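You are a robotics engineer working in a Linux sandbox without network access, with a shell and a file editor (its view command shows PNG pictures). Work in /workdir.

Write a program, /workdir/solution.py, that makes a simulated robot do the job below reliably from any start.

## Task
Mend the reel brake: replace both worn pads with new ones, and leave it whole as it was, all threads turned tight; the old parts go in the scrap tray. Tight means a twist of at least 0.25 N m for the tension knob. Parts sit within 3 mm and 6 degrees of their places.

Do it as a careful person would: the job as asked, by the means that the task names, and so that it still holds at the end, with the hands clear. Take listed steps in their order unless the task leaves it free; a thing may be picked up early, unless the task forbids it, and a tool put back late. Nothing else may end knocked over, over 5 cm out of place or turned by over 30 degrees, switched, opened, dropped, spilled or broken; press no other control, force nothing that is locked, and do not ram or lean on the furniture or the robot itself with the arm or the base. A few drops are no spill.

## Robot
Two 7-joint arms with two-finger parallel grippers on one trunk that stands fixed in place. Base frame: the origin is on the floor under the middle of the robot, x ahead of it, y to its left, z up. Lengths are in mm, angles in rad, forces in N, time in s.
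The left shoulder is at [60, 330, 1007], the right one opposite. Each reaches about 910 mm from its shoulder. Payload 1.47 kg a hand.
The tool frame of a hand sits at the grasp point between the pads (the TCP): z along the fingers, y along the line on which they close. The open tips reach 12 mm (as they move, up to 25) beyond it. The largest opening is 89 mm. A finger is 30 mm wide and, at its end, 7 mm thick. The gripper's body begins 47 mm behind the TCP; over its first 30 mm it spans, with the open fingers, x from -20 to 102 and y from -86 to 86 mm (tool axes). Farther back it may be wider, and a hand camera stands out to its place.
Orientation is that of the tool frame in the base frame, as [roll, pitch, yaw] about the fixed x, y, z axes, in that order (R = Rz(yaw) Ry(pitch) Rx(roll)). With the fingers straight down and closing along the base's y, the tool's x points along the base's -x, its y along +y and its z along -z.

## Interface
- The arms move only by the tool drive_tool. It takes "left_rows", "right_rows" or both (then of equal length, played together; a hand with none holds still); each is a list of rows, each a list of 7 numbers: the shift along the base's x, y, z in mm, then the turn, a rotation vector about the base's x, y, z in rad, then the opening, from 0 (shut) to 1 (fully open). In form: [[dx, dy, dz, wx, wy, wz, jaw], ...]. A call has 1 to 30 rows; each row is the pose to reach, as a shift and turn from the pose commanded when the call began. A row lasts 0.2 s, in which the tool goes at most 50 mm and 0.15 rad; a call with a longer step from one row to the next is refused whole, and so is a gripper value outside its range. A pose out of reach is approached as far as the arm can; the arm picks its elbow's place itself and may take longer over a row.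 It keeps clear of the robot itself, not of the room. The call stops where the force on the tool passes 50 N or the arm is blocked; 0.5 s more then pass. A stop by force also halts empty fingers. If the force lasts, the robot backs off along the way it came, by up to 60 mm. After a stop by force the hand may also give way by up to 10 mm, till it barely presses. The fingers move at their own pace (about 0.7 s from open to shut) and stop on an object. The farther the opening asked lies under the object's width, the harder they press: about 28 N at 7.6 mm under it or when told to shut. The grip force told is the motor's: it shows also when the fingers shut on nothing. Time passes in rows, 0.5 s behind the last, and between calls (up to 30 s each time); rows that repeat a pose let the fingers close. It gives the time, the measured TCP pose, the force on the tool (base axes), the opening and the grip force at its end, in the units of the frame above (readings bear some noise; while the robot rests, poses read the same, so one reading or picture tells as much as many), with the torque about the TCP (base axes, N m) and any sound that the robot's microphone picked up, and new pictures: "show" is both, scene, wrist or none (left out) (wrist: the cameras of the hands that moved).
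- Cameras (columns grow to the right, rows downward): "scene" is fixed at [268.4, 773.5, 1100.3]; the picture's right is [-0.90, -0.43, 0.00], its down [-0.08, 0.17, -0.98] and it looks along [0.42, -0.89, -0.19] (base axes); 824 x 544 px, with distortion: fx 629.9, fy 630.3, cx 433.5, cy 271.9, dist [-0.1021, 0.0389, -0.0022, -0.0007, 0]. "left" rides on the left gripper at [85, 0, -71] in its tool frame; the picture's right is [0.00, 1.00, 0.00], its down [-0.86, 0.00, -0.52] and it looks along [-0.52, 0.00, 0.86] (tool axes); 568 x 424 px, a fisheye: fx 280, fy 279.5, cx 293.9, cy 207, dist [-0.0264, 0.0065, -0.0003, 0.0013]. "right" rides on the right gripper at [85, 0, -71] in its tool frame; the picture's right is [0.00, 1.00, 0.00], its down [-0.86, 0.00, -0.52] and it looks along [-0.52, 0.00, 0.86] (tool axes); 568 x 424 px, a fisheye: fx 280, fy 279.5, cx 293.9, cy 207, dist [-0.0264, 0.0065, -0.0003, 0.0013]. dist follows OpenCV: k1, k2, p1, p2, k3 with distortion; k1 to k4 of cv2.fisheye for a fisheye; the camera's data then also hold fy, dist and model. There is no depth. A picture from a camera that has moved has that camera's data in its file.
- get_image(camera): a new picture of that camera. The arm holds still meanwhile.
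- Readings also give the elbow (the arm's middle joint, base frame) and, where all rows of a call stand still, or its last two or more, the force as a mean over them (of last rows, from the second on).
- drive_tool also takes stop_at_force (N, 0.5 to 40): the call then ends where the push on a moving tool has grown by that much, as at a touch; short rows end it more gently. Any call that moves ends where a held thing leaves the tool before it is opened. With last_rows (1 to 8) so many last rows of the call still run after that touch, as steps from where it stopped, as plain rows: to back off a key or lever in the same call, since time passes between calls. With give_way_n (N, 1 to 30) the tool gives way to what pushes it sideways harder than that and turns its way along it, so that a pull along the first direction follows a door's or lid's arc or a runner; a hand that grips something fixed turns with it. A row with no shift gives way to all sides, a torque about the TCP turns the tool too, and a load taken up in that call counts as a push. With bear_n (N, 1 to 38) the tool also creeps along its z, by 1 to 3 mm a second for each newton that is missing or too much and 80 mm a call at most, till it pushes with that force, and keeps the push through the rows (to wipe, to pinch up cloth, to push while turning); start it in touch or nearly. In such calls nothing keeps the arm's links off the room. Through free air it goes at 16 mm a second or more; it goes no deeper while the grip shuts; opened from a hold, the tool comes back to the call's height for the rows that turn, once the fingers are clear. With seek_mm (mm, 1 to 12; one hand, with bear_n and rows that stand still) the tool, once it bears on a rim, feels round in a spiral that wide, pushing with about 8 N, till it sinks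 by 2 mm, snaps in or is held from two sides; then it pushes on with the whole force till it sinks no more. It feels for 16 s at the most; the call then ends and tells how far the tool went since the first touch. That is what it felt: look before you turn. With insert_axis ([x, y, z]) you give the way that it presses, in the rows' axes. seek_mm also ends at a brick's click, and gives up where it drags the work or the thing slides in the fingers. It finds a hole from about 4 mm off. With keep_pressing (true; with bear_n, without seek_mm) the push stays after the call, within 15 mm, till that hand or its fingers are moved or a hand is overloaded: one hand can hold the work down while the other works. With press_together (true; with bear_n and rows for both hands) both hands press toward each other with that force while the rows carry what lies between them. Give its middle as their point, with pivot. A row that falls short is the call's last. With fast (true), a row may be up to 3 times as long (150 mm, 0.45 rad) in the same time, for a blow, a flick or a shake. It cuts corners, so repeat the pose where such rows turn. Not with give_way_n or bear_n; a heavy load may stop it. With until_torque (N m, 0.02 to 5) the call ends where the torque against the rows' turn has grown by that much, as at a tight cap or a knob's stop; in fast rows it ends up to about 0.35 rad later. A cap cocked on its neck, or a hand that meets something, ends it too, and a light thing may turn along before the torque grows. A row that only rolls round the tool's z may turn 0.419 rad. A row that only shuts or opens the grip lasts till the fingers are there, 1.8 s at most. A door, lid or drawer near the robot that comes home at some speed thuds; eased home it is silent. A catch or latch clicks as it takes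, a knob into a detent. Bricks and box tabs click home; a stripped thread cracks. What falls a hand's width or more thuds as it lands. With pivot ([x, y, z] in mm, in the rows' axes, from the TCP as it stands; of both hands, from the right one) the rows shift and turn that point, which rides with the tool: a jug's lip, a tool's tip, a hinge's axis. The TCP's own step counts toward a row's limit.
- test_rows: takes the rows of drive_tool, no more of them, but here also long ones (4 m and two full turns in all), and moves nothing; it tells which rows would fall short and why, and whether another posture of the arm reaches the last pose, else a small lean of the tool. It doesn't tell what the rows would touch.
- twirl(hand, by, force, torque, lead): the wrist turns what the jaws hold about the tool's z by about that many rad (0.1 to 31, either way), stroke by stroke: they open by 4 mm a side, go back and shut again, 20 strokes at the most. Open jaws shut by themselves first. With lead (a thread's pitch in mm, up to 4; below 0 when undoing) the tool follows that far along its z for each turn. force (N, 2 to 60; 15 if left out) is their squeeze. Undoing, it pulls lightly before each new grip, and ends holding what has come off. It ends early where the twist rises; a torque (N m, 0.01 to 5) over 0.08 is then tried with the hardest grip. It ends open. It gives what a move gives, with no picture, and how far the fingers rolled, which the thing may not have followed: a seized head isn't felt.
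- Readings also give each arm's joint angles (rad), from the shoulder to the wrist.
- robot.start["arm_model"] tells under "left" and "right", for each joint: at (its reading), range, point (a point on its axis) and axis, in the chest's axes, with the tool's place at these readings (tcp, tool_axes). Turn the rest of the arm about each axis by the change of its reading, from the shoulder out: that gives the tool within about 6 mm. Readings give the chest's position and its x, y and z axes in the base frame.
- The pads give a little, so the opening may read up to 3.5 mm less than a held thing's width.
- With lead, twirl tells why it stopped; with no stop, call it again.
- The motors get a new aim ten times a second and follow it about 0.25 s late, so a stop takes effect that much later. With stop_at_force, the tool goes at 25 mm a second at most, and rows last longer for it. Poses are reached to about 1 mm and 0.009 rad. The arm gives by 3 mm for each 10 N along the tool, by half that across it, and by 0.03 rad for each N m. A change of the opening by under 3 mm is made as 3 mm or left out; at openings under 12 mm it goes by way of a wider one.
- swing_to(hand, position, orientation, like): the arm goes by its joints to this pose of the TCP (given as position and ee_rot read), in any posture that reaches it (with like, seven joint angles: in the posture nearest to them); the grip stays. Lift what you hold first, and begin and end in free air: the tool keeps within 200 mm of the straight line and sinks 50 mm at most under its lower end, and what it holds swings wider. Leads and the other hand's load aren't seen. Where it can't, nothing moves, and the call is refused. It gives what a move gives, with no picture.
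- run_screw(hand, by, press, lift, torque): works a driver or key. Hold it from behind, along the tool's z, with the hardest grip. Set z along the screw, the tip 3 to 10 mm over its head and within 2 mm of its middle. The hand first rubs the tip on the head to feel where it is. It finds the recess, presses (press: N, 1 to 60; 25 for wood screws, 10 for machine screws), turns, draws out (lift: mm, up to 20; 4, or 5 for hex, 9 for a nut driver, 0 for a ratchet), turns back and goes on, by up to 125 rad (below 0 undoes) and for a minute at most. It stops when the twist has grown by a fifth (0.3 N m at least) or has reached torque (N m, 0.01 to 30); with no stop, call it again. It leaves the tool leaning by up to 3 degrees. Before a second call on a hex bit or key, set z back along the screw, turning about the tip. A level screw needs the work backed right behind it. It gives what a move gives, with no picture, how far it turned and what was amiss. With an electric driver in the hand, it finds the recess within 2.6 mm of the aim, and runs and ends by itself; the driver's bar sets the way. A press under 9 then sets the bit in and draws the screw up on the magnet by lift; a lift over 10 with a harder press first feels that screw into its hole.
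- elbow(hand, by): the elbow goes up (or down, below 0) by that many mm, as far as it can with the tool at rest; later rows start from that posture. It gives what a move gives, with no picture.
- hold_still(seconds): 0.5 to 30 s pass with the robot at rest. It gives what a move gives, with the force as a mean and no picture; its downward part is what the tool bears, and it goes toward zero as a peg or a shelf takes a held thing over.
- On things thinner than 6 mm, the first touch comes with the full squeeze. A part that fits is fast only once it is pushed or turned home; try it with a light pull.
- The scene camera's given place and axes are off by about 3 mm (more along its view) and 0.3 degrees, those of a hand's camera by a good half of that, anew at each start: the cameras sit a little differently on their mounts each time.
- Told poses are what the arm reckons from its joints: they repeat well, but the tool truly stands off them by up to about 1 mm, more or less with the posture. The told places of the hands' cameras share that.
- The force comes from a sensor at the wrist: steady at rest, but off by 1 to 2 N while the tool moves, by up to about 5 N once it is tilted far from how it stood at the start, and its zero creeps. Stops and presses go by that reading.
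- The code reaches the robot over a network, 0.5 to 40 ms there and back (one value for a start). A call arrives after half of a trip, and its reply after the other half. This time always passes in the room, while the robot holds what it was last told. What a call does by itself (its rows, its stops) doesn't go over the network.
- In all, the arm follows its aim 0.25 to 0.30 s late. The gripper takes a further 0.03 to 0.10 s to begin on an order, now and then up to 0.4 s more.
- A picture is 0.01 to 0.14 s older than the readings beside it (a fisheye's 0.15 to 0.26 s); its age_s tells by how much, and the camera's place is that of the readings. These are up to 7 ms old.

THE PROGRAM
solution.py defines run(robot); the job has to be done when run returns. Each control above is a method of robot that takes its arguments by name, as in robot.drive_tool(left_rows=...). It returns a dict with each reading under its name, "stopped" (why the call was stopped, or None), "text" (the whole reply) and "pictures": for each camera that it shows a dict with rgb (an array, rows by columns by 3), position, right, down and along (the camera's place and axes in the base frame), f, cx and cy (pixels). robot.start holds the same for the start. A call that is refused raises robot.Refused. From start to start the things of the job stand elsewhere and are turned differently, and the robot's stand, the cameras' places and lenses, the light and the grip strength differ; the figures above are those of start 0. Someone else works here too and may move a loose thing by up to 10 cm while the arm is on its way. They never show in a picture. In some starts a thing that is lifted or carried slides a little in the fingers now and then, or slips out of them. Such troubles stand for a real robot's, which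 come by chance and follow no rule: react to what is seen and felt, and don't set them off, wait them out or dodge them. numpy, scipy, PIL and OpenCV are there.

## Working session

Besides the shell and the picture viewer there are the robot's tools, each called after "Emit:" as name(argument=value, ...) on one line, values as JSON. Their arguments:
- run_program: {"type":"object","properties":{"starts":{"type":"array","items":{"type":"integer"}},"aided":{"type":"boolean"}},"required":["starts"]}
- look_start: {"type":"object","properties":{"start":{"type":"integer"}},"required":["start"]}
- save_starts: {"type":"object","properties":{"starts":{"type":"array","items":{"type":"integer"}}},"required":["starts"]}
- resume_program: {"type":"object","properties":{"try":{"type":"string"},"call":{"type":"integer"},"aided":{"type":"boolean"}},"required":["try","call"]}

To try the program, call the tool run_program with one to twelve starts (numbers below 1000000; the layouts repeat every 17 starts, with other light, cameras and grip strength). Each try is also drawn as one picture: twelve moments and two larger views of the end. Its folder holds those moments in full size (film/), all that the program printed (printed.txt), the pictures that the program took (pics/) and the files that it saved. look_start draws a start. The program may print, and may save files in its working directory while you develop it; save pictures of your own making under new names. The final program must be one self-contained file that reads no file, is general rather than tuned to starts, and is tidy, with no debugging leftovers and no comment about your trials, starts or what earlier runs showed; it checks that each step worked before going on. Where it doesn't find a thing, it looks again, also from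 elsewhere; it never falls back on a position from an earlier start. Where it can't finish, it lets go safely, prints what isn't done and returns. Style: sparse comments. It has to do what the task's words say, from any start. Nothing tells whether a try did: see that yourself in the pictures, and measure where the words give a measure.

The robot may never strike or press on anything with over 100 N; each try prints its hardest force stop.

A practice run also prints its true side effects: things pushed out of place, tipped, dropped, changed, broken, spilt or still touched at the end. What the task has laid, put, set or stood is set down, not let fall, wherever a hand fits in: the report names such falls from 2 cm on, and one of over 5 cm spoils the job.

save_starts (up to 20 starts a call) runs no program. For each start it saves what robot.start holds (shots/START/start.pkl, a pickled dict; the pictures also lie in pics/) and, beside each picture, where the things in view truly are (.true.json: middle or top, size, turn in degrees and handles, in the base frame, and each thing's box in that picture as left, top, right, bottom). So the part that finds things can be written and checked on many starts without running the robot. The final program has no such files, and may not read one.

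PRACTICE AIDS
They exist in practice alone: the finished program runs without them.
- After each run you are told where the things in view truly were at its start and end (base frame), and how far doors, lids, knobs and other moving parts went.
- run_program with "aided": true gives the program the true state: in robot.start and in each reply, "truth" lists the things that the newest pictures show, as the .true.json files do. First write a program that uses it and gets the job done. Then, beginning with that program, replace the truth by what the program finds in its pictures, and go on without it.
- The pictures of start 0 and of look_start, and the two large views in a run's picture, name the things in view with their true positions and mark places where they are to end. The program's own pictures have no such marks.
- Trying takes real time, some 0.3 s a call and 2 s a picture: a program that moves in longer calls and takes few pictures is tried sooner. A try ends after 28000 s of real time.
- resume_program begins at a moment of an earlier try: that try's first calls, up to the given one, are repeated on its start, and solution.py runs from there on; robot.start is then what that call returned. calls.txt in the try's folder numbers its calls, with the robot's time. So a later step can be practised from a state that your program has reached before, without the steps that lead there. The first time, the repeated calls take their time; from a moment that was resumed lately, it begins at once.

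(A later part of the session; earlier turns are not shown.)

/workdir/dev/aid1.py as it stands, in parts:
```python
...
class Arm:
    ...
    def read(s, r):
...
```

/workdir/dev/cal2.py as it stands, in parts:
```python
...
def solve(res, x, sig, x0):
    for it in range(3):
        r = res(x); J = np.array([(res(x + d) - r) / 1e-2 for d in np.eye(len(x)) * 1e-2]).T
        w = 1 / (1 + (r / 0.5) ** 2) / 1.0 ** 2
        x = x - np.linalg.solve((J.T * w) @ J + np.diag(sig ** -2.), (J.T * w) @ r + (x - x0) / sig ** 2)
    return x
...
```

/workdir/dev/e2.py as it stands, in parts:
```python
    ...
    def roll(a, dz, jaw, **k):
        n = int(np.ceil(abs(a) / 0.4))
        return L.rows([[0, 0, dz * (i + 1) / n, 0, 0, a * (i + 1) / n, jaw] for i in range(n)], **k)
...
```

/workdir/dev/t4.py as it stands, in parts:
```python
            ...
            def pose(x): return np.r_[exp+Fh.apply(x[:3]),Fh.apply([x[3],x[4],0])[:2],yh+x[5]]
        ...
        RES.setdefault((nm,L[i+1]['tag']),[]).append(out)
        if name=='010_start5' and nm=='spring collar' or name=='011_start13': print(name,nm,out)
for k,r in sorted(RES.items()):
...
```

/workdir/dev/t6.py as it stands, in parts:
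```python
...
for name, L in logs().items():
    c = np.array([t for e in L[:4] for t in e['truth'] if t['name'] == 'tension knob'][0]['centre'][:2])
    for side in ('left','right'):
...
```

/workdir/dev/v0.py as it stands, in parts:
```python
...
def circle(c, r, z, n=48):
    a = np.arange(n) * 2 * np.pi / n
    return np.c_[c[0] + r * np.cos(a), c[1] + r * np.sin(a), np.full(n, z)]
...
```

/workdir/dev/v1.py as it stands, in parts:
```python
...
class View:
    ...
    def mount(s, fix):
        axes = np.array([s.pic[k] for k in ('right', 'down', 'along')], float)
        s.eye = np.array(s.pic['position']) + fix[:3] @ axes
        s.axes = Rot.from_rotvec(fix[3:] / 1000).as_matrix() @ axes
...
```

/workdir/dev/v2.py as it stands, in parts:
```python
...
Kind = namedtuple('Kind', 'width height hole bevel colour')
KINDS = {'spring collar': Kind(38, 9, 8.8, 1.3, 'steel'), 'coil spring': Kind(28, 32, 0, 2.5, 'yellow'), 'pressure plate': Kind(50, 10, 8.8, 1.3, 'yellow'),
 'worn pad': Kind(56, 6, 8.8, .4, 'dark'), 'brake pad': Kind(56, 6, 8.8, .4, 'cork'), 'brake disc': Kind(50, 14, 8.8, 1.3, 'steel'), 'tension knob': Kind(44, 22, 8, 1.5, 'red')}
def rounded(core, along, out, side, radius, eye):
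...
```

View /workdir/pics/z.png

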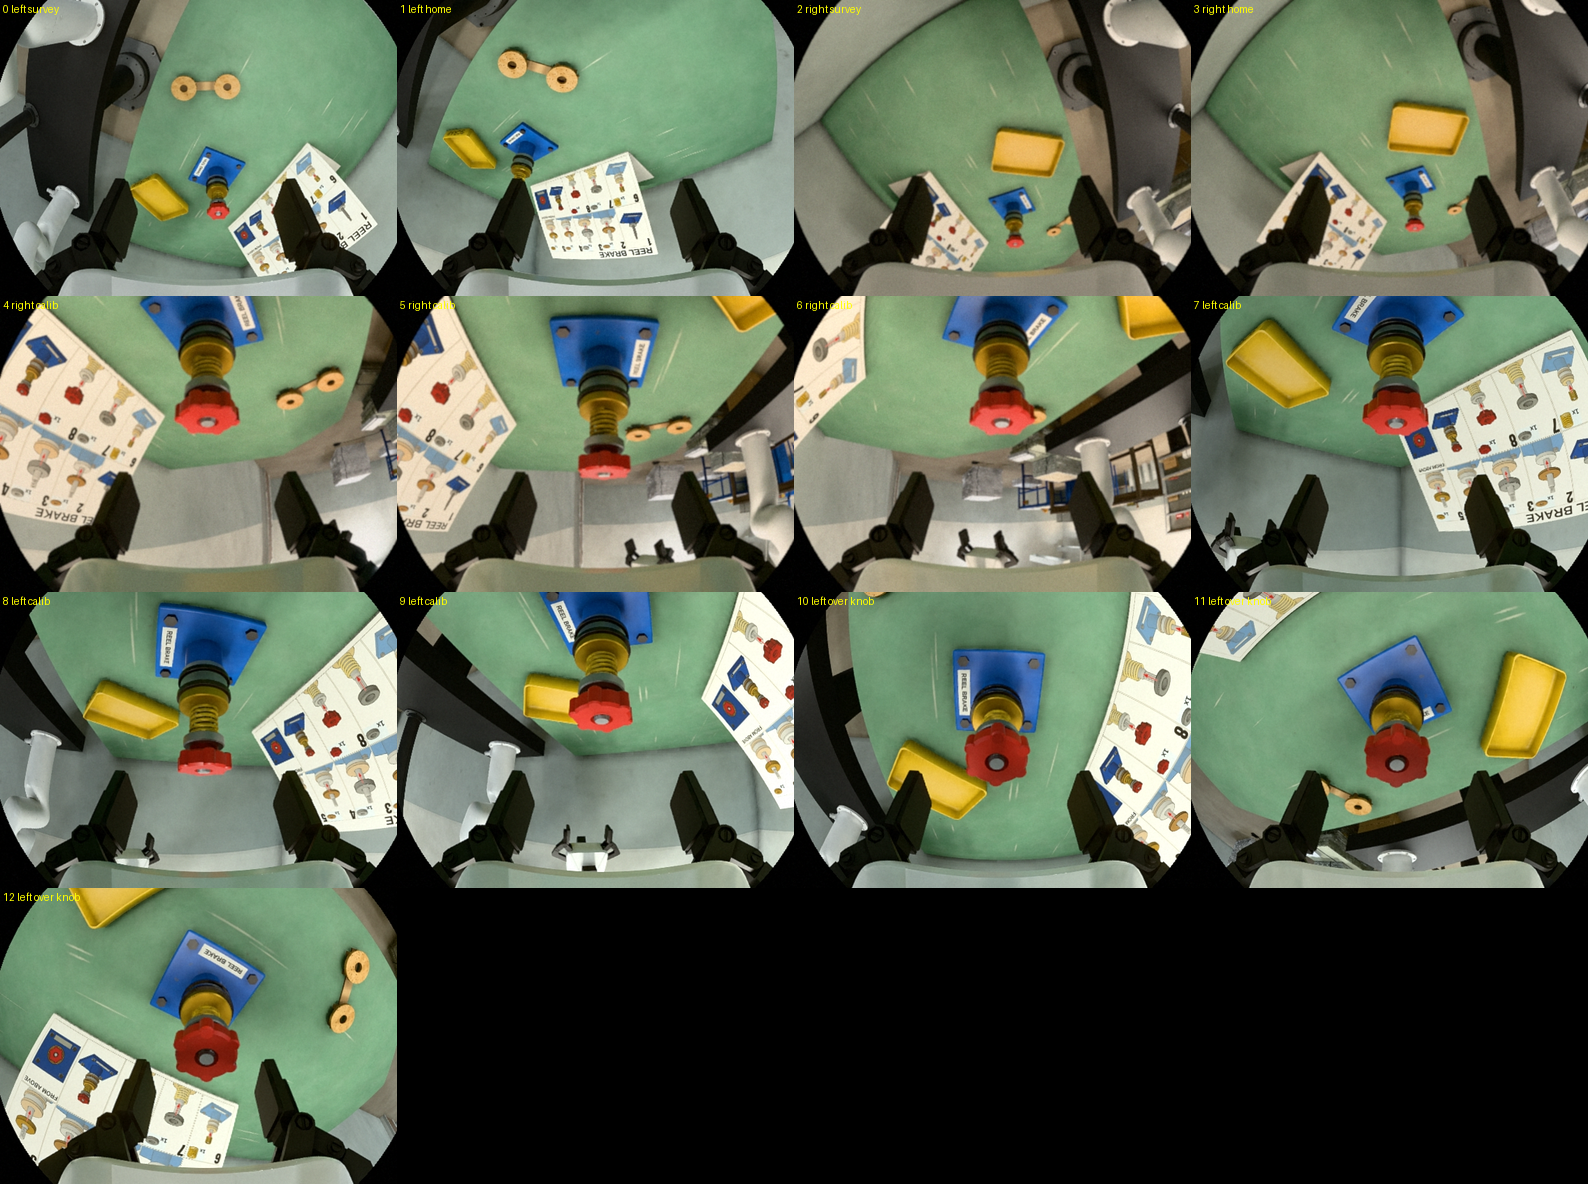

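```bash
mkdir -p /workdir/src; cd /workdir/src; cat > a_vision.py <<'E'
"""Mend the reel brake: strip the spindle, scrap the worn pads, rebuild with the new ones."""
from collections import namedtuple
from itertools import product

import cv2
import numpy as np
from scipy.spatial.transform import Rotation as Rot

Kind = namedtuple('Kind', 'name width height hole bevel colour')
Slab = namedtuple('Slab', 'half height bevel colour')
Grip = namedtuple('Grip', 'centre level')  # the part's centre in the tool frame, the tilt that levels it

KNOB = Kind('tension knob', 43.8, 22, 8.05, 3.7, 'red')
COLLAR = Kind('spring collar', 38, 9, 8.8, 1.3, 'steel')
SPRING = Kind('coil spring', 28, 32, 0, 2.5, 'yellow')
PLATE = Kind('pressure plate', 50, 10, 8.8, 1.3, 'yellow')
DISC = Kind('brake disc', 50, 14, 8.8, 1.3, 'steel')
WORN_PAD = Kind('worn pad', 56, 6, 8.8, 0.4, 'dark')
NEW_PAD = Kind('new pad', 56, 6, 8.8, 0.4, 'cork')
STACK = (WORN_PAD, DISC, WORN_PAD, PLATE, SPRING, COLLAR, KNOB)
BASE = Slab((59.65, 59.65, 0), 11.9, 2.3, 'blue')
TRAY = Slab((85, 60, 0), 30, 1, 'warm')

BENCH = 740.0
TRAY_FLOOR, REST_TOP, FLANGE, SPINDLE_TOP = BENCH + 4, BENCH + 12, BENCH + 58, BENCH + 157.6
KNOB_HOME = FLANGE + sum(kind.height for kind in STACK) - KNOB.height / 2
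THREAD, PITCH = 10.5, 1.75
LOBE = np.pi / 3
STROKE = 4 * LOBE
TIGHT = 0.45
TILT = 0.63  # leaning by this much, the gripper's body passes the spindle
SKEWS = np.radians([50, 65, 80, 35, 95, 110, 125, 25])  # hand against arm, best first

# Ranges of log(red / green), log(blue / green) and log(green), taken against the bench.
COLOURS = {
    'bench': ((-0.3, -0.2, -0.9), (0.12, 0.14, 0.5)),
    'blue': ((-9, 0.45, -9), (0.2, 9, 9)),
    'red': ((0.9, -0.4, -9), (9, 0.6, 9)),
    'yellow': ((0.25, -9, -1.2), (0.9, -0.55, 9)),
    'warm': ((0.3, -9, -0.8), (0.95, 0.05, 9)),
    'cork': ((0.35, -0.75, -0.6), (0.9, 0, 9)),
    'steel': ((0.14, 0.05, -0.6), (0.48, 0.45, 0.75)),
    'dark': ((0.2, -0.4, -9), (0.75, 0.4, -0.4)),
}

UP = np.array([0.0, 0.0, 1.0])
CELL = 2
GRID = np.moveaxis(np.mgrid[200:1100:CELL, -700:800:CELL], 0, -1).astype(float)


class Mishap(Exception):
    """A step went wrong and may be tried again."""


# ---------------------------------------------------------------- geometry

def unit(vectors):
    return vectors / (np.linalg.norm(vectors, axis=-1, keepdims=True) + 1e-12)


def apart(a, b):
    return np.linalg.norm(a[..., :2] - b[..., :2], axis=-1)


def heading(angle):
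    return np.stack([np.cos(angle), np.sin(angle), 0 * angle], -1)


def attitude(yaw_tilt):
    """The tool's turn: fingers down, then swung forward by the tilt along the yaw's heading."""
    return Rot.from_euler('ZY', np.multiply(yaw_tilt, [1, -1])) * Rot.from_rotvec([0, np.pi, 0])


def part_turn(pose):
    """A part's pose is its centre, its lean about x and y, and its spin."""
    return Rot.from_rotvec([*pose[3:5], 0]) * Rot.from_rotvec(UP * pose[5])


def on_bench(points, place):
    return Rot.from_rotvec(UP * place[2]).apply(points) + [*place[:2], BENCH]


def box(low, high):
    return np.array(list(product(*np.linspace(low, high, 7).T)))


def drum(radius, low, high):
    rim = heading(np.arange(24) * np.pi / 12)
    return np.concatenate([r * rim + z * UP for r, z in product((radius, radius / 2), (low, high))])


def finger_tip(opening):
    return np.sqrt(54.7 ** 2 - (opening / 2 - 9.4) ** 2) - 30


def fingers(opening):
    y, z = opening / 2, finger_tip(opening)
    links = (box((-15, y, z - 18), (15, y + 7.5, z)), box((-15, y, z - 48), (15, y + 13, z - 18)),
             box((-20, y - 10, -60), (20, y + 42, z - 48)))
    return [link * [1, side, 1] for link in links for side in (1, -1)]


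def hand(opening):
    camera, palm = box((20, -25, -105), (102, 25, -47)), box((-20, -60, -77), (40, 60, -47))
    return np.concatenate([*fingers(opening), camera, palm, drum(65, -190, -77), drum(120, -310, -190)])


def cells(points):
    index = np.rint((points[..., :2] - GRID[0, 0]) / CELL).astype(int)
    return np.clip(index, 0, np.subtract(GRID.shape[:2], 1))


def stamp(image, solid, value):
    cv2.fillConvexPoly(image, cv2.convexHull(np.int32(cells(solid)[:, ::-1])), float(value))


def disc(radius):
    return cv2.getStructuringElement(cv2.MORPH_ELLIPSE, (2 * round(radius / CELL) + 1,) * 2)


def clearance(relief, pose, points):
    placed = attitude(pose[3:]).apply(points) + pose[:3]
    return np.min(placed[:, 2] - relief[tuple(cells(placed).T)])


def spaced(poses, step, turn):
    """The line through tool poses (x, y, z, yaw, tilt) in short steps, without its first point."""
    line = []
    for a, b in zip(poses[:-1], poses[1:]):
        count = max(np.linalg.norm((b - a)[:3]) / step, np.linalg.norm((b - a)[3:]) / turn, 1)
        line.extend(np.linspace(a, b, int(np.ceil(count)) + 1)[1:])
    return np.array(line)


# ---------------------------------------------------------------- seeing

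class View:
    """A hand camera's picture; `clear` marks the pixels that nothing known covers."""

    def __init__(self, picture, mount):
        self.picture = picture
        self.remount(mount)
        red, green, blue = cv2.split(cv2.GaussianBlur(np.float32(picture['rgb']), (0, 0), 0.7))
        self.contrast = cv2.merge([(red + green + blue) / 3, 1.5 * (red - green), blue - green])
        tint = np.log(cv2.merge([(red + 8) / (green + 8), (blue + 8) / (green + 8), green + 8]))
        bench = (tint[..., :2] < -0.1).all(-1) & (green > np.maximum(red * 1.1, 40))
        self.tint = tint - (np.median(tint[bench], axis=0) if bench.any() else 0)
        self.clear = np.zeros(red.shape, np.uint8)
        cv2.circle(self.clear, (int(picture['cx']), int(picture['cy'])), int(picture['f']), 1, -1)
        self.clear[:4] = self.clear[345:] = 0

    def remount(self, mount):
        """Correct the camera's told place by a shift (mm) and a turn (mrad) in its own axes."""
        axes = np.array([self.picture[name] for name in ('right', 'down', 'along')])
        self.eye = self.picture['position'] + mount[:3] @ axes
        self.axes = Rot.from_rotvec(mount[3:] / 1000).as_matrix() @ axes

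    def project(self, points):
        lens, rays = self.picture, (points - self.eye) @ self.axes.T
        radius = np.hypot(rays[..., 0], rays[..., 1]) + 1e-9
        angle = np.arctan2(radius, rays[..., 2])
        scale = angle * np.polyval([*lens['dist'][::-1], 1], angle ** 2) / radius
        return rays[..., :2] * scale[..., None] * [lens['f'], lens['fy']] + [lens['cx'], lens['cy']]

    def hide(self, solids):
        for solid in solids:
            hull = cv2.convexHull(np.int32(self.project(solid).clip(-2000, 2000).round()))
            cv2.fillConvexPoly(self.clear, hull, 0)
            cv2.polylines(self.clear, [hull], True, 0, 5)
        return self

    def shows(self, colour, points):
        """For a 2-D array of points: 1 where the colour shows, -1 where another does, 0 if hidden."""
        low, high = COLOURS[colour]
        inside = np.float32(((self.tint > low) & (self.tint < high)).all(-1))
        return sample((2 * inside - 1) * self.clear, self.project(points))

    def edges(self, points, tangents, reach):
        """The strongest edge across each outline point: its pixel, normal, weight and visibility."""
        pixels = self.project(points)
        normals = unit((self.project(points + 0.1 * tangents) - pixels)[:, ::-1] * [1, -1])
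        steps = np.arange(-reach - 1, reach + 1.1, 0.5)
        profile = sample(self.contrast, pixels[:, None] + steps[:, None] * normals[:, None])
        slope = np.linalg.norm(profile[:, 2:] - profile[:, :-2], axis=-1)
        best = np.argmax((slope * np.exp(-0.5 * (steps[1:-1] / reach) ** 2))[:, 1:-1], 1) + 1
        before, peak, after = (slope[np.arange(len(best)), best + i] for i in (-1, 0, 1))
        bend = np.minimum(before - 2 * peak + after, -1e-3)
        shift = steps[best + 1] + 0.25 * np.clip((before - after) / bend, -2, 2)
        weight = np.minimum(1, peak / 12) * (peak > np.maximum(0.98 * np.maximum(before, after), 4))
        return pixels + shift[:, None] * normals, normals, weight, sample(self.clear, pixels[None])[0] > 0


def sample(image, pixels):
    return cv2.remap(image, np.float32(pixels), None, cv2.INTER_LINEAR)


def plans(views, colour, height):
    level = np.dstack([GRID, np.full(GRID.shape[:2], height)])
    return np.array([view.shows(colour, level) for view in views])


def plan(views, colour, height):
    """A map of the plane at this height, from 1 where all views show the colour to -1 where none does."""
    layers = plans(views, colour, height)
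    return layers.sum(0) / np.maximum(abs(layers).sum(0), 1)


def match(evidence, radius, half=(0, 0), yaw=0.0):
    """How well a disc or rounded rectangle stands out from its surroundings, at each cell; 1 at best."""
    size = int((np.hypot(*half) + radius + 14) / CELL)
    x, y = np.mgrid[-size:size + 1, -size:size + 1] * CELL
    along, across = x * np.cos(yaw) + y * np.sin(yaw), y * np.cos(yaw) - x * np.sin(yaw)
    outside = np.hypot(np.maximum(abs(along) - half[0], 0), np.maximum(abs(across) - half[1], 0)) - radius
    body, band = outside < 0, (outside > 2) & (outside < 14)
    kernel = np.float32(body / body.sum() - band / band.sum()) / 2
    return cv2.filter2D(evidence, -1, kernel, borderType=cv2.BORDER_CONSTANT)


def peaks(score, least, spacing):
    score = score.copy()
    while score.max() > least:
        place = GRID[np.unravel_index(score.argmax(), score.shape)]
        yield place
        score[apart(GRID, place) < spacing] = least


def grazed(core, along, out, side, radius, eye):
    """The line that shows on a rounded edge between a wall and a top or bottom, and which of these face the eye."""
    ray = eye - core
    wall, cap = (out * ray).sum(1) > 0, side * ray[:, 2] > 0
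    normal = unit(np.cross(along, ray))
    normal *= np.sign((normal * (out + side * UP)).sum(1))[:, None]
    return core + radius * np.where((wall & cap)[:, None], out, normal), wall, cap


def slab_outline(slab, place, eye):
    turn = Rot.from_rotvec(UP * place[2])
    eye = turn.inv().apply(eye - [*place[:2], BENCH])
    out = heading(np.repeat(np.arange(4), 17) * np.pi / 2)
    along = np.cross(UP, out)
    core = (out + along * np.tile(np.linspace(-0.83, 0.83, 17), 4)[:, None]) * slab.half - out * slab.bevel
    lines = []
    for height, side in ((slab.bevel, -1), (slab.height - slab.bevel, 1)):
        points, wall, cap = grazed(core + height * UP, along, out, side, slab.bevel, eye)
        lines.append((on_bench(points, place), turn.apply(along), wall ^ cap))
    return joined(lines)


def part_outline(kind, pose, eye):
    turn = part_turn(pose)
    eye = turn.inv().apply(eye - pose[:3])
    angles = np.arange(72) * np.pi / 36
    radius, ends = np.full(72, kind.width / 2), [kind.height / 2, -kind.height / 2]
    if kind is KNOB:
        off = (angles + LOBE / 2) % LOBE - LOBE / 2
        lobes = 20.8 * np.cos(off) + np.sqrt(np.maximum(4.2 ** 2 - (20.8 * np.sin(off)) ** 2, 0))
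        radius, ends[1] = np.maximum(radius, lobes), -3.8
    rim, spokes = (radius - kind.bevel)[:, None] * heading(angles), heading(angles[::3])
    along = unit(np.roll(rim, -1, 0) - np.roll(rim, 1, 0))
    ring = kind not in (KNOB, SPRING)
    lines = []
    for z, side in zip(ends, (1, -1)):
        lift = UP * (z - side * kind.bevel)
        points, wall, cap = grazed(rim + lift, along, np.cross(along, UP), side, kind.bevel, eye)
        lines.append((points, along, wall | cap if ring else wall ^ cap))
        if ring:
            core = (kind.hole + kind.bevel) * spokes + lift
            points, _, cap = grazed(core, np.cross(UP, spokes), -spokes, side, kind.bevel, eye)
            lines.append((points, np.cross(UP, spokes), cap))
    if kind is KNOB:
        lines.append((kind.hole * spokes + 10.6 * UP, np.cross(UP, spokes), np.full(24, eye[2] > 11)))
    else:
        heights = np.arange(ends[1] + 1.5, ends[0] - 1)[:, None] * UP
        distance = np.hypot(*eye[:2])
        for side in (1, -1):
            angle = np.arctan2(eye[1], eye[0]) + side * np.arccos(min(1, kind.width / 2 / distance))
            lines.append((kind.width / 2 * heading(angle) + heights, 0 * heights + UP,
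                          np.full(len(heights), distance > kind.width)))
    points, tangents, shown = joined(lines)
    return turn.apply(points) + pose[:3], turn.apply(tangents), shown


def joined(lines):
    return [np.concatenate(column) for column in zip(*lines)]


def fit(views, outline, guess, doubt, reaches=(10, 6, 3, 2, 2)):
    """Lay outline(state, view) on the views' edges; gives the state and the share of it that fits."""
    state, doubt = np.array(guess, float), np.array(doubt, float)
    for reach in reaches:
        found, total = [], 0
        for view in views:
            points, tangents, shown = outline(state, view)
            pixels, normals, weight, clear = view.edges(points, tangents, reach)
            use = shown & clear
            found.append((view, use, pixels[use], normals[use], weight[use]))
            total += max(use.sum(), shown.sum() / 2)

        def misfit(trial):
            return np.concatenate([((view.project(outline(trial, view)[0][use]) - pixels) * normals).sum(1)
                                   for view, use, pixels, normals, _ in found])

        weight, error = np.concatenate([edge[-1] for edge in found]), misfit(state)
        slopes = np.array([(misfit(state + nudge) - error) * 1e4 for nudge in np.diag(doubt / 1e4)])
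        step = np.zeros(len(state))
        for _ in range(5):
            pull = slopes * weight / (reach ** 2 / 4 + 4 * (error + step @ slopes) ** 2)
            step = -np.linalg.solve(pull @ slopes.T + np.eye(len(state)), pull @ error + (state - guess) / doubt)
        state = state + step * doubt
    return state, np.sum(weight * (abs(error + step @ slopes) < 1)) / total


def fit_part(views, kind, guess, doubt):
    spins = (0, LOBE / 3, -LOBE / 3) if kind is KNOB else (0,)
    fits = [fit(views, lambda pose, view: part_outline(kind, pose, view.eye), guess + np.eye(6)[5] * spin,
                [*doubt, 0.2 if kind is KNOB else 1e-3]) for spin in spins]
    return max(fits, key=lambda result: result[1])


def find_slab(views, slab, bonus=0.0):
    """The place (x, y, yaw) of the base or the tray, or None."""
    evidence = plan(views, slab.colour, BENCH + slab.height / 2)
    yaws = np.radians(np.arange(-90, 90, 6))
    scores = [match(evidence, 4, np.subtract(slab.half[:2], 4), yaw) + bonus for yaw in yaws]
    best = np.argmax([score.max() for score in scores])
    for place in peaks(scores[best], 0.5, 0):
        return fit(views, lambda state, view: slab_outline(slab, state, view.eye),
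                   [*place, yaws[best]], [6, 6, 0.06], (4, 3, 2))[0]
    return None


def find_brake(views):
    return find_slab(views, BASE, 0.3 * match(plan(views, KNOB.colour, KNOB_HOME + 6), KNOB.width / 2) - 0.1)


def find_pads(views):
    score = np.minimum(*(match(plan(views, NEW_PAD.colour, height), NEW_PAD.width / 2)
                         for height in (REST_TOP, REST_TOP + NEW_PAD.height)))
    return [place for place, _ in zip(peaks(score, 0.45, NEW_PAD.width), range(2))]


def calibrate(views, base):
    """The camera's mounting error, the base's place and the fit's quality, from views round the whole brake."""
    def outline(state, view):
        view.remount(state[:6])
        shift = state[10:].reshape(-1, 3)[views.index(view)]
        points, tangents, shown = slab_outline(BASE, state[6:9], view.eye)
        rays = unit((view.eye - points)[:, :2])
        toward = state[6:8] - points[:, :2]
        behind = ((toward * rays).sum(1) > 0) & (abs((toward[:, ::-1] * rays) @ [1, -1]) < 34)
        knob = part_outline(KNOB, np.r_[state[6:8], KNOB_HOME, 0, 0, state[9]], view.eye)
        points, tangents, shown = joined([(points, tangents, shown & ~behind), knob])
        return points + shift, tangents, shown

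    knob, _ = fit_part(views, KNOB, np.r_[base[:2], KNOB_HOME, 0, 0, 0], [5, 5, 2, 1e-3, 1e-3])
    guess = np.r_[np.zeros(6), knob[:2], base[2], knob[5], np.zeros(3 * len(views))]
    doubt = np.r_[[1.5] * 3, [2] * 3, 10, 10, 0.05, 0.1, [0.3] * 3 * len(views)]
    state, quality = fit(views, outline, guess, doubt, (8, 5, 3, 2, 2))
    return state[:6], state[6:9], quality
E
cat > ../dev/u1.py <<'E'
import sys, pickle, glob, json, time; sys.path.insert(0,'/workdir/src')
from a_vision import *
np.set_printoptions(precision=2, suppress=True, linewidth=170)
def start_views(st):
    V=[]
    for s in ('left','right'):
        R=Rot.from_euler('xyz',st[s+'_ee_rot']); p=np.array(st[s+'_position'])
        V.append(View(st['pictures'][s],np.zeros(6)).hide([R.apply(f)+p for f in fingers(st[s+'_opening'])]))
    return V
def truth(n):
    T=[]
    for f in glob.glob(f'/workdir/shots/{n}/pics/*.true.json'):
        d=json.load(open(f)); T+= d if isinstance(d,list) else d['things']
    return T
def mk(e,mount=np.zeros(6)):
    return View(e['pic'],mount).hide([f@e['R'].T+e['p'] for f in fingers(e['opening'])])
def logs(pat='01*'):
    return {f.split('/')[-2]: pickle.load(open(f, 'rb')) for f in sorted(glob.glob(f'/workdir/runs/{pat}/log.pkl'))}
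def sheet(ims, cols):
    ims = list(ims)
    while len(ims) % cols: ims.append(ims[0] * 0)
    cv2.imwrite('/workdir/pics/z.png', np.vstack([np.hstack(ims[i:i + cols]) for i in range(0, len(ims), cols)])[..., ::-1])
if __name__=='__main__':
  for n in sorted(map(int,[f.split('/')[-1] for f in glob.glob('/workdir/shots/*')])):
    st=pickle.load(open(f'/workdir/shots/{n}/start.pkl','rb')); V=start_views(st); T=truth(n)
    c=[t for t in T if t['name']=='tension knob'][0]['centre']; tr=[t for t in T if t['name']=='scrap tray' and 'centre' in t]
    P=np.array([t['centre'][:2] for t in T if t['name']=='brake pad'])
    t0=time.time(); b=find_brake(V); t=find_slab(V,TRAY); p=find_pads(V)
    print(n, None if b is None else (b[:2]-c[:2]).round(1), b is not None and round((b[2]*57.3+45)%90-45,1), None if t is None else (t[:2]-tr[0]['centre'][:2]).round(1), t is not None and round((t[2]*57.3-tr[0]['yaw'])%180-90,1), [float(apart(P,q).min().round(1)) for q in p], round(time.time()-t0,1), np.array(st['left_position']).round(), st['left_joint angles'][6], st['right_joint angles'][6])
E
cd ..; head -c 400 shots/0/pics/000_left.true.json; echo; python dev/u1.py
```

```text
{"time_s": 0.0, "things": [{"name": "brake pad", "centre": [559.0, 165.0, 755.0], "size": [56.0, 56.0, 6.0], "yaw": -72.0, "tilt": 0, "foot_top_z": [752.0, 758.0], "box": [254, 206, 281, 229]}, {"name": "brake disc", "centre": [680.0, 80.0, 811.0], "size": [50.0, 50.0, 14.0], "yaw": -90.0, "tilt": 0, "foot_top_z": [804.0, 818.0], "box": [220, 267, 243, 279]}, {"name": "brake pad", "centre": [648.0Traceback (most recent call last):
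  File "/workdir/dev/u1.py", line 29, in <module>
    print(n, None if b is None else (b[:2]-c[:2]).round(1), b is not None and round((b[2]*57.3+45)%90-45,1), None if t is None else (t[:2]-tr[0]['centre'][:2]).round(1), t is not None and round((t[2]*57.3-tr[0]['yaw'])%180-90,1), [float(apart(P,q).min().round(1)) for q in p], round(time.time()-t0,1), np.array(st['left_position']).round(), st['left_joint angles'][6], st['right_joint angles'][6])
                                                                                                                                           ~~^^^
IndexError: list index out of range
```

```bash
cd /workdir; python - <<'E'
s=open('dev/u1.py').read()
s=s.replace("tr=[t for t in T if t['name']=='scrap tray' and 'centre' in t]","tr=[dict(t,centre=t.get('centre',t.get('top'))) for t in T if t['name']=='scrap tray']")
open('dev/u1.py','w').write(s)
E
python dev/u1.py
```

```text
0 [-3.   0.2] -0.2 [-22.5  -7.7] -88.3 [1.4, 2.2] 0.9 [ 324.  220. 1170.] -2.433 -2.499
1 [-4.4 -0.5] -0.2 [-0.9 -0.3] 0.2 [2.2, 4.5] 0.9 [ 360.  154. 1147.] -2.512 -2.47
2 [-2.1  0.8] -0.1 [ 38.5 -11.9] -78.0 [3.0, 3.0] 0.9 [ 336.  201. 1138.] -2.423 -2.468
3 [ 0.2 -1.6] -0.3 [ 0.8 -2.9] 0.2 [2.2, 2.8] 0.9 [ 406.  223. 1101.] -2.597 -2.492
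4 [ 3.5 -0.4] 0.2 [-19.   -9.5] -87.0 [2.0, 2.0] 0.9 [ 355.  166. 1106.] -2.52 -2.379
5 [-5.9 -2.7] 0.1 [11.9 -7.7] -0.4 [3.6, 3.6] 0.9 [ 336.  201. 1148.] -2.468 -2.485
6 [ 0.5 -3.3] -0.1 [-24.2  -6.7] -85.6 [3.6, 2.2] 0.9 [ 364.  145. 1108.] -2.503 -2.457
7 [-0.5  0. ] 0.5 [ 0.9 -2. ] 0.4 [1.0, 1.4] 0.9 [ 365.  143. 1130.] -2.374 -2.452
8 [-1.5 -1.3] -0.4 [-1.5 -0.1] 1.8 [3.2, 4.0] 0.9 [ 340.  313. 1150.] -2.471 -2.578
9 [-1.6 -1.9] -0.4 [ 6.6 -7.4] 0.0 [2.2, 2.2] 0.9 [ 399.  235. 1107.] -2.36 -2.433
10 [-0.3 -0.8] 0.2 [ 1.  -2.6] 0.2 [2.0, 2.0] 0.9 [ 355.  166. 1127.] -2.438 -2.463
11 [ 2.4 -2.6] -0.3 [ 4.6 -5.3] 0.1 [1.4, 1.4] 0.9 [ 336.  202. 1188.] -2.395 -2.449
12 [-1.8 -0.9] 0.4 [-24.6   0. ] 88.9 [3.6, 2.2] 0.9 [ 416.  201. 1082.] -2.716 -2.466
13 [-3.9 -2.5] -0.1 [-2.3 -5.8] -1.4 [3.6, 4.1] 0.9 [ 345.  185. 1177.] -2.436 -2.456
14 [ 0.9 -0.4] 0.9 [ 5.  -1.2] -0.0 [3.2, 3.6] 0.9 [ 365.  285. 1139.] -2.517 -2.463
15 [-2.9 -3.1] 0.0 [-1.9 -2.9] -0.1 [4.5, 4.5] 0.9 [ 356.  164. 1108.] -2.52 -2.489
16 [-1.4 -3.5] 0.0 [-26.7  -4.9] 86.4 [4.5, 3.2] 0.9 [ 394.  243. 1090.] -2.709 -2.454
101 [-2.  -1.8] 0.7 [-0.2 -3.1] 0.3 [3.2, 2.0] 0.9 [ 324.  220. 1181.] -2.613 -2.461
202 [-2.2 -1.4] -0.4 [-0.6 -3.1] 0.4 [4.5, 3.6] 0.9 [ 331.  210. 1121.] -2.562 -2.531
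303 [ 0.1 -3.1] -0.1 [ 1.2 -3.7] -0.4 [4.1, 3.2] 0.9 [ 400.  234. 1124.] -2.321 -2.482
404 [-3.6 -2. ] 0.1 [-3.9 -3.8] -1.5 [5.0, 6.4] 0.9 [ 362.  149. 1166.] -2.519 -2.414
505 [-0.7 -2.4] 0.6 [-23.7  -1.4] 85.7 [5.4, 5.0] 0.9 [ 373.  274. 1096.] -2.653 -2.625
606 [ 0.9 -0.6] -0.0 [ 2. -1.] 0.5 [3.2, 1.4] 0.9 [ 355.  166. 1168.] -2.449 -2.461
707 [-1.8 -1.5] -0.5 [-0.4 -2.4] 0.4 [2.2, 2.2] 0.9 [ 363.  146. 1146.] -2.388 -2.395
808 [-1.3 -1.1] 0.0 [-1.9  0.5] 0.2 [1.0, 3.0] 0.9 [ 357.  161. 1110.] -2.414 -2.438
909 [-3.   1.6] 0.4 [-0.7 -0.5] -0.2 [5.1, 6.0] 0.9 [ 406.  285. 1093.] -2.585 -2.443
1010 [-0.  -0.7] 0.1 [ 3.  -3.9] 0.5 [2.2, 1.4] 0.9 [ 336.  202. 1188.] -2.443 -2.466
1111 [-0.1  0.7] 0.3 [-22.3  -4.3] -84.1 [1.0, 2.2] 0.9 [ 352.  171. 1140.] -2.332 -2.403
1212 [-0.4 -3.5] -0.2 [ 3.4 -3.7] -0.1 [3.0, 3.6] 0.9 [ 326.  217. 1139.] -2.398 -2.457
1313 [ 2.1 -2. ] -0.1 [ 3.4 -3.8] 0.3 [4.0, 4.0] 0.9 [ 365.  141. 1169.] -2.519 -2.463
1414 [-5.3 -4.3] -0.2 [-1.4 -9.3] -0.2 [7.2, 4.1] 0.9 [ 358.  157. 1126.] -2.323 -2.454
1515 [-2.7  0.7] 0.3 [12.5 -2.6] -1.2 [3.0, 3.0] 0.9 [ 418.  199. 1131.] -2.41 -2.396
1616 [3.1 0.7] 0.2 [-0.6 -3.2] 0.2 [1.0, 0.0] 0.9 [ 399.  234. 1182.] -2.445 -2.45
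1717 [ 0.7 -2.9] -0.2 [-15.8 -15.8] -87.9 [1.4, 3.6] 0.9 [ 330.  212. 1160.] -2.414 -2.546
1818 [-1.4 -1.4] 0.2 [ 30.2 -15.4] 83.8 [3.2, 2.8] 0.9 [ 414.  206. 1090.] -2.651 -2.461
1919 [0.9 2.4] 0.9 [ 4.3 -2.6] 0.6 [2.0, 2.2] 0.9 [ 382.  262. 1121.] -2.564 -2.471
2020 [-1.2 -0.3] 0.2 [10.6 -5.1] -0.3 [1.4, 2.2] 0.9 [ 345.  185. 1158.] -2.489 -2.454
```

```bash
cd /workdir; cat > dev/u2.py <<'E'
from u1 import *
ims=[]
for n in (0,2,4,6,12,505):
    st=pickle.load(open(f'/workdir/shots/{n}/start.pkl','rb')); V=start_views(st); T=truth(n)
    t=[t.get('centre',t.get('top')) for t in T if t['name']=='scrap tray'][0]
    i,j=cells(np.array(t[:2])); sl=np.s_[i-75:i+75,j-75:j+75]
    L=plans(V,'warm',755)
    lev=np.dstack([GRID,np.full(GRID.shape[:2],755.)])
    row=[sample(v.picture['rgb'],v.project(lev))[sl] for v in V]+[np.uint8(127+127*np.dstack([l[sl]]*3)) for l in L]
    ims+=[cv2.resize(r,None,fx=1.3,fy=1.3) for r in row]
sheet(ims,8)
E
cd dev; python u2.py
```

```text
(no output)
```

View /workdir/pics/z.png

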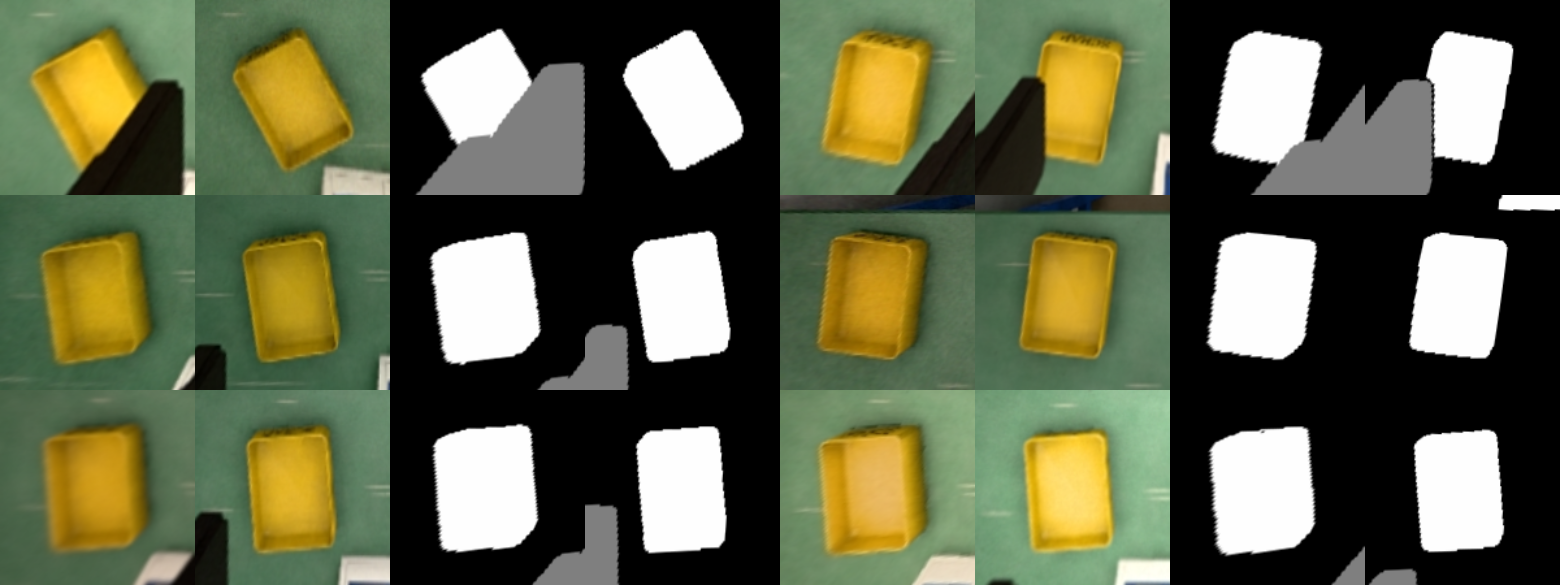

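```bash
cd /workdir; python - <<'E'
s=open('src/a_vision.py').read()
s=s.replace("""    size = int((np.hypot(*half) + radius + 14) / CELL)
""","""    margin = (min(half) + radius) / 2 + 2
    size = int((np.hypot(*half) + radius + margin) / CELL)
""").replace("(outside > 2) & (outside < 14)","(outside > 2) & (outside < margin)")
open('src/a_vision.py','w').write(s)
E
python dev/u1.py | cut -c1-64 | paste - -
cat > dev/u3.py <<'E'
from u1 import *
np.set_printoptions(precision=1)
M={}
for name,L in logs().items():
    c=np.array([t for e in L[:4] for t in e['truth'] if t['name']=='tension knob'][0]['centre'][:2])
    tr=[t for e in L[:4] for t in e['truth'] if t['name']=='scrap tray' and 'centre' in t][0]
    for side in ('left','right'):
        E=[e for e in L if e['side']==side and e['tag'] in ('calib','over knob')]
        out=[]
        for sub,off in ((E,(5,-4)),(E[:3],(-5,-4)),(E[1:2]+E[3:],(-4,5))):
            if len(sub)<3 or (sub is not E and len(E)==3): continue
            t0=time.time(); m,b,q=calibrate([mk(e) for e in sub],np.r_[c+off,0.015])
            out.append(f'{m} {b[:2]-c} {q:.2f} |')
            if sub is E: M[name,side]=m,b
        h=[e for e in L if e['side']==side and e['tag']=='home'][0]
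        t=find_slab([mk(h,M[name,side][0])],TRAY)
        print(name[4:],side[0],*out,side=='right' and (t[:2]-tr['centre'][:2],round((t[2]*57.3-tr['yaw'])%180-90,1)))
pickle.dump(M,open('/workdir/dev/mounts.pkl','wb'))
E
cd dev; python u3.py
```

```text
0 [-3.1  0.3] -0.2 [1.2 0.6] 0.9 [1.4, 2.2] 0.9 [ 324.  220. 117	1 [-4.4 -0.5] -0.2 [-0.9 -0.4] 0.1 [2.2, 4.5] 0.9 [ 360.  154. 1
2 [-2.1  0.8] -0.1 [-1.3  2.4] -1.0 [3.0, 3.0] 0.9 [ 336.  201. 	3 [ 0.2 -1.6] -0.3 [ 0.8 -2.8] 0.2 [2.2, 2.8] 0.9 [ 406.  223. 1
4 [ 3.5 -0.4] 0.2 [ 3.2 -2. ] -0.4 [2.0, 2.0] 0.9 [ 355.  166. 1	5 [-5.9 -2.7] 0.1 [ 0.6 -4. ] -0.5 [3.6, 3.6] 0.9 [ 336.  201. 1
6 [ 0.5 -3.3] -0.1 [ 1.  -5.1] -0.3 [2.2, 3.6] 0.9 [ 364.  145. 	7 [-0.7 -0. ] 0.2 [ 0.9 -2. ] 0.4 [1.0, 1.4] 0.9 [ 365.  143. 11
8 [-1.5 -1.3] -0.4 [-1.5 -0.1] 1.8 [3.2, 4.0] 0.9 [ 340.  313. 1	9 [-1.6 -1.9] -0.4 [-0.9 -2. ] -0.1 [2.2, 2.2] 1.0 [ 399.  235. 
10 [-0.6 -0.8] 0.1 [ 1.1 -2.8] -0.0 [2.0, 2.0] 1.0 [ 355.  166. 	11 [ 2.4 -2.6] -0.3 [ 4.6 -5.3] 0.1 [1.4, 1.4] 1.0 [ 336.  202. 
12 [-1.8 -0.9] 0.4 [ 0.5 -0.8] 0.0 [3.6, 2.2] 1.0 [ 416.  201. 1	13 [-3.9 -2.5] -0.1 [-2.6 -5.4] -1.4 [3.6, 4.1] 1.0 [ 345.  185.
14 [ 0.9 -0.4] 0.9 [ 5.3 -1.5] -0.2 [3.2, 3.6] 1.0 [ 365.  285. 	15 [-2.9 -3.1] 0.0 [-1.1 -4.1] 0.2 [4.5, 4.5] 0.9 [ 356.  164. 1
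16 [-1.4 -3.6] -0.3 [-0.4 -3.4] -1.4 [4.5, 3.2] 1.0 [ 394.  243.	101 [-2.6 -1.7] 1.4 [-0.3 -3.6] -0.6 [3.2, 2.8] 1.0 [ 324.  220.
202 [-2.2 -1.4] -0.4 [-0.4 -3.4] 0.2 [4.5, 3.6] 0.9 [ 331.  210.	303 [ 0.2 -3.3] -0.0 [ 1.4 -3.8] -0.4 [4.1, 3.2] 1.0 [ 400.  234
404 [-3.6 -2. ] 0.1 [-3.5 -5.3] -0.4 [5.0, 6.4] 1.0 [ 362.  149.	505 [-0.7 -2.4] 0.6 [ 0.9 -4.7] -0.7 [5.4, 5.0] 1.0 [ 373.  274.
606 [ 0.9 -0.6] -0.0 [ 5.3 -1. ] 0.9 [3.2, 1.4] 1.0 [ 355.  166.	707 [-1.8 -1.5] -0.5 [-0.5 -2.6] 0.4 [2.2, 2.2] 1.0 [ 363.  146.
808 [-1.3 -1.1] 0.0 [ 0.8 -1.4] 0.2 [1.0, 2.2] 1.0 [ 357.  161. 	909 [-3.   1.6] 0.4 [-0.7 -0.5] -0.2 [3.2, 6.0] 1.0 [ 406.  285.
1010 [-0.  -0.7] 0.1 [ 3.1 -4. ] 0.6 [2.2, 1.4] 1.0 [ 336.  202.	1111 [0.  0.8] 0.4 [ 3.3 -0.6] -0.2 [1.0, 2.2] 1.0 [ 352.  171. 
1212 [-0.3 -3.5] -0.2 [ 3.7 -3.8] -0.3 [3.0, 3.6] 0.9 [ 326.  21	1313 [ 2.1 -2. ] -0.1 [ 3.5 -3.2] -0.9 [4.0, 4.0] 0.9 [ 365.  14
1414 [-5.2 -4.2] -0.2 [ 3.5 -7.6] -0.7 [7.2, 4.1] 0.9 [ 358.  15	1515 [-2.7  0.7] 0.3 [-1.9  0.3] -0.9 [3.0, 3.0] 0.9 [ 418.  199
1616 [3.1 0.7] 0.2 [ 3.7 -0.9] -0.3 [1.0, 0.0] 0.9 [ 399.  234. 	1717 [ 0.7 -2.9] -0.2 [ 4.1 -1. ] 1.1 [1.4, 3.6] 0.9 [ 330.  212
1818 [-1.4 -1.4] 0.2 [ 8.2 -4.3] -0.4 [3.2, 2.8] 0.9 [ 414.  206	1919 [ 0.6 -3.4] 1.3 [ 4.5 -2.6] 0.4 [2.0, 2.2] 0.9 [ 382.  262.
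2020 [-1.2 -0.3] 0.2 [ 0.5 -0.5] -0.5 [1.4, 2.2] 1.0 [ 345.  185	
start5 l [ 2.1  1.4 -3.6  0.5 -2.9 -0.9] [-0.4  0.7] 0.81 | [ 0.9  1.7 -3.3  0.1 -1.2 -1.5] [-1.4  0.3] 0.85 | [ 2.3  1.3 -3.7  0.2 -2.8 -0.8] [-0.5  0.6] 0.87 | False
start5 r [ 2.9 -0.6  2.6  0.  -0.6 -0.1] [-2.1  0.8] 0.85 | (array([ 4.8, 11.7]), np.float64(-0.6))
start0 l [-0.7 -0.5  0.6 -0.2 -2.  -3.6] [-0.7 -0.5] 0.83 | [ 0.1 -0.7  0.3  0.5 -1.5 -3.7] [-0.   0.1] 0.82 | [-0.7 -0.4  0.4  0.  -2.1 -1.9] [-0.8 -0.5] 0.82 | False
start0 r [ 2.1 -0.2  2.1  0.5 -1.3 -1.5] [-3.2  1.1] 0.80 | (array([11.2,  9.3]), np.float64(0.8))
start10 l [-0.8  2.3  0.2 -1.1 -1.9 -0.3] [0.5 0.4] 0.83 | [ 0.3  2.   0.2 -0.1 -0.3 -0.2] [1.2 0.6] 0.81 | [-0.9  2.2  0.2 -0.7 -2.  -0.7] [0.5 0.4] 0.81 | False
start10 r [-0.2 -0.8 -1.3  0.4 -1.2 -2.5] [ 0.3 -0.9] 0.87 | (array([0.4, 7.9]), np.float64(0.3))
start13 l [1.8 2.7 1.5 1.3 0.9 0.8] [ 1.2 -2.7] 0.73 | False
start13 r [ 1.1  0.7 -0.9 -1.  -1.4 -0.6] [ 0.1 -0. ] 0.84 | [ 0.3 -0.1 -2.   0.5 -0.9 -0. ] [ 1.  -1.3] 0.82 | [ 1.2  1.  -0.6 -0.8 -1.3 -1.4] [-0.1  0.1] 0.84 | (array([13.1,  2.4]), np.float64(-0.4))
start2 l [ 0.1  0.8  0.3  1.  -0.7  0.6] [ 0.2 -0.1] 0.85 | [-0.2  1.   0.2  1.9  0.3  0.6] [-0.2 -0.1] 0.83 | [ 0.1  0.8  0.3  0.7 -0.6  0.3] [ 0.2 -0.1] 0.87 | False
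start2 r [-1.   1.5 -3.1 -0.  -1.1 -1.9] [1.6 1.3] 0.86 | (array([15.8,  5.6]), np.float64(4.3))
start4 l [ 0.5 -0.4 -2.1 -2.9 -1.6  1.4] [-0.   0.3] 0.84 | [-0.1 -0.7 -2.3 -1.9  0.1  0.7] [-0.6  0.6] 0.82 | [ 0.6 -0.4 -2.3 -2.4 -1.2  0.5] [-0.1  0.2] 0.82 | False
start4 r [-0.5 -1.3  0.7 -0.5 -0.2  0.4] [ 0.2 -0.7] 0.83 | (array([15.4,  2. ]), np.float64(-0.6))
start8 l [-0.2 -0.9  2.9  1.9 -0.9 -2.5] [-1.2  0. ] 0.82 | [-0.  -1.   2.   2.4 -1.4 -2.9] [-0.9  1. ] 0.82 | [-0.1 -0.9  2.9  1.7 -1.  -1.1] [-1.4 -0. ] 0.81 | False
start8 r [ 0.6 -0.8  1.4 -1.4 -0.5  0.3] [-2.5  1.3] 0.67 | (array([-1.2,  5.4]), np.float64(0.1))
```

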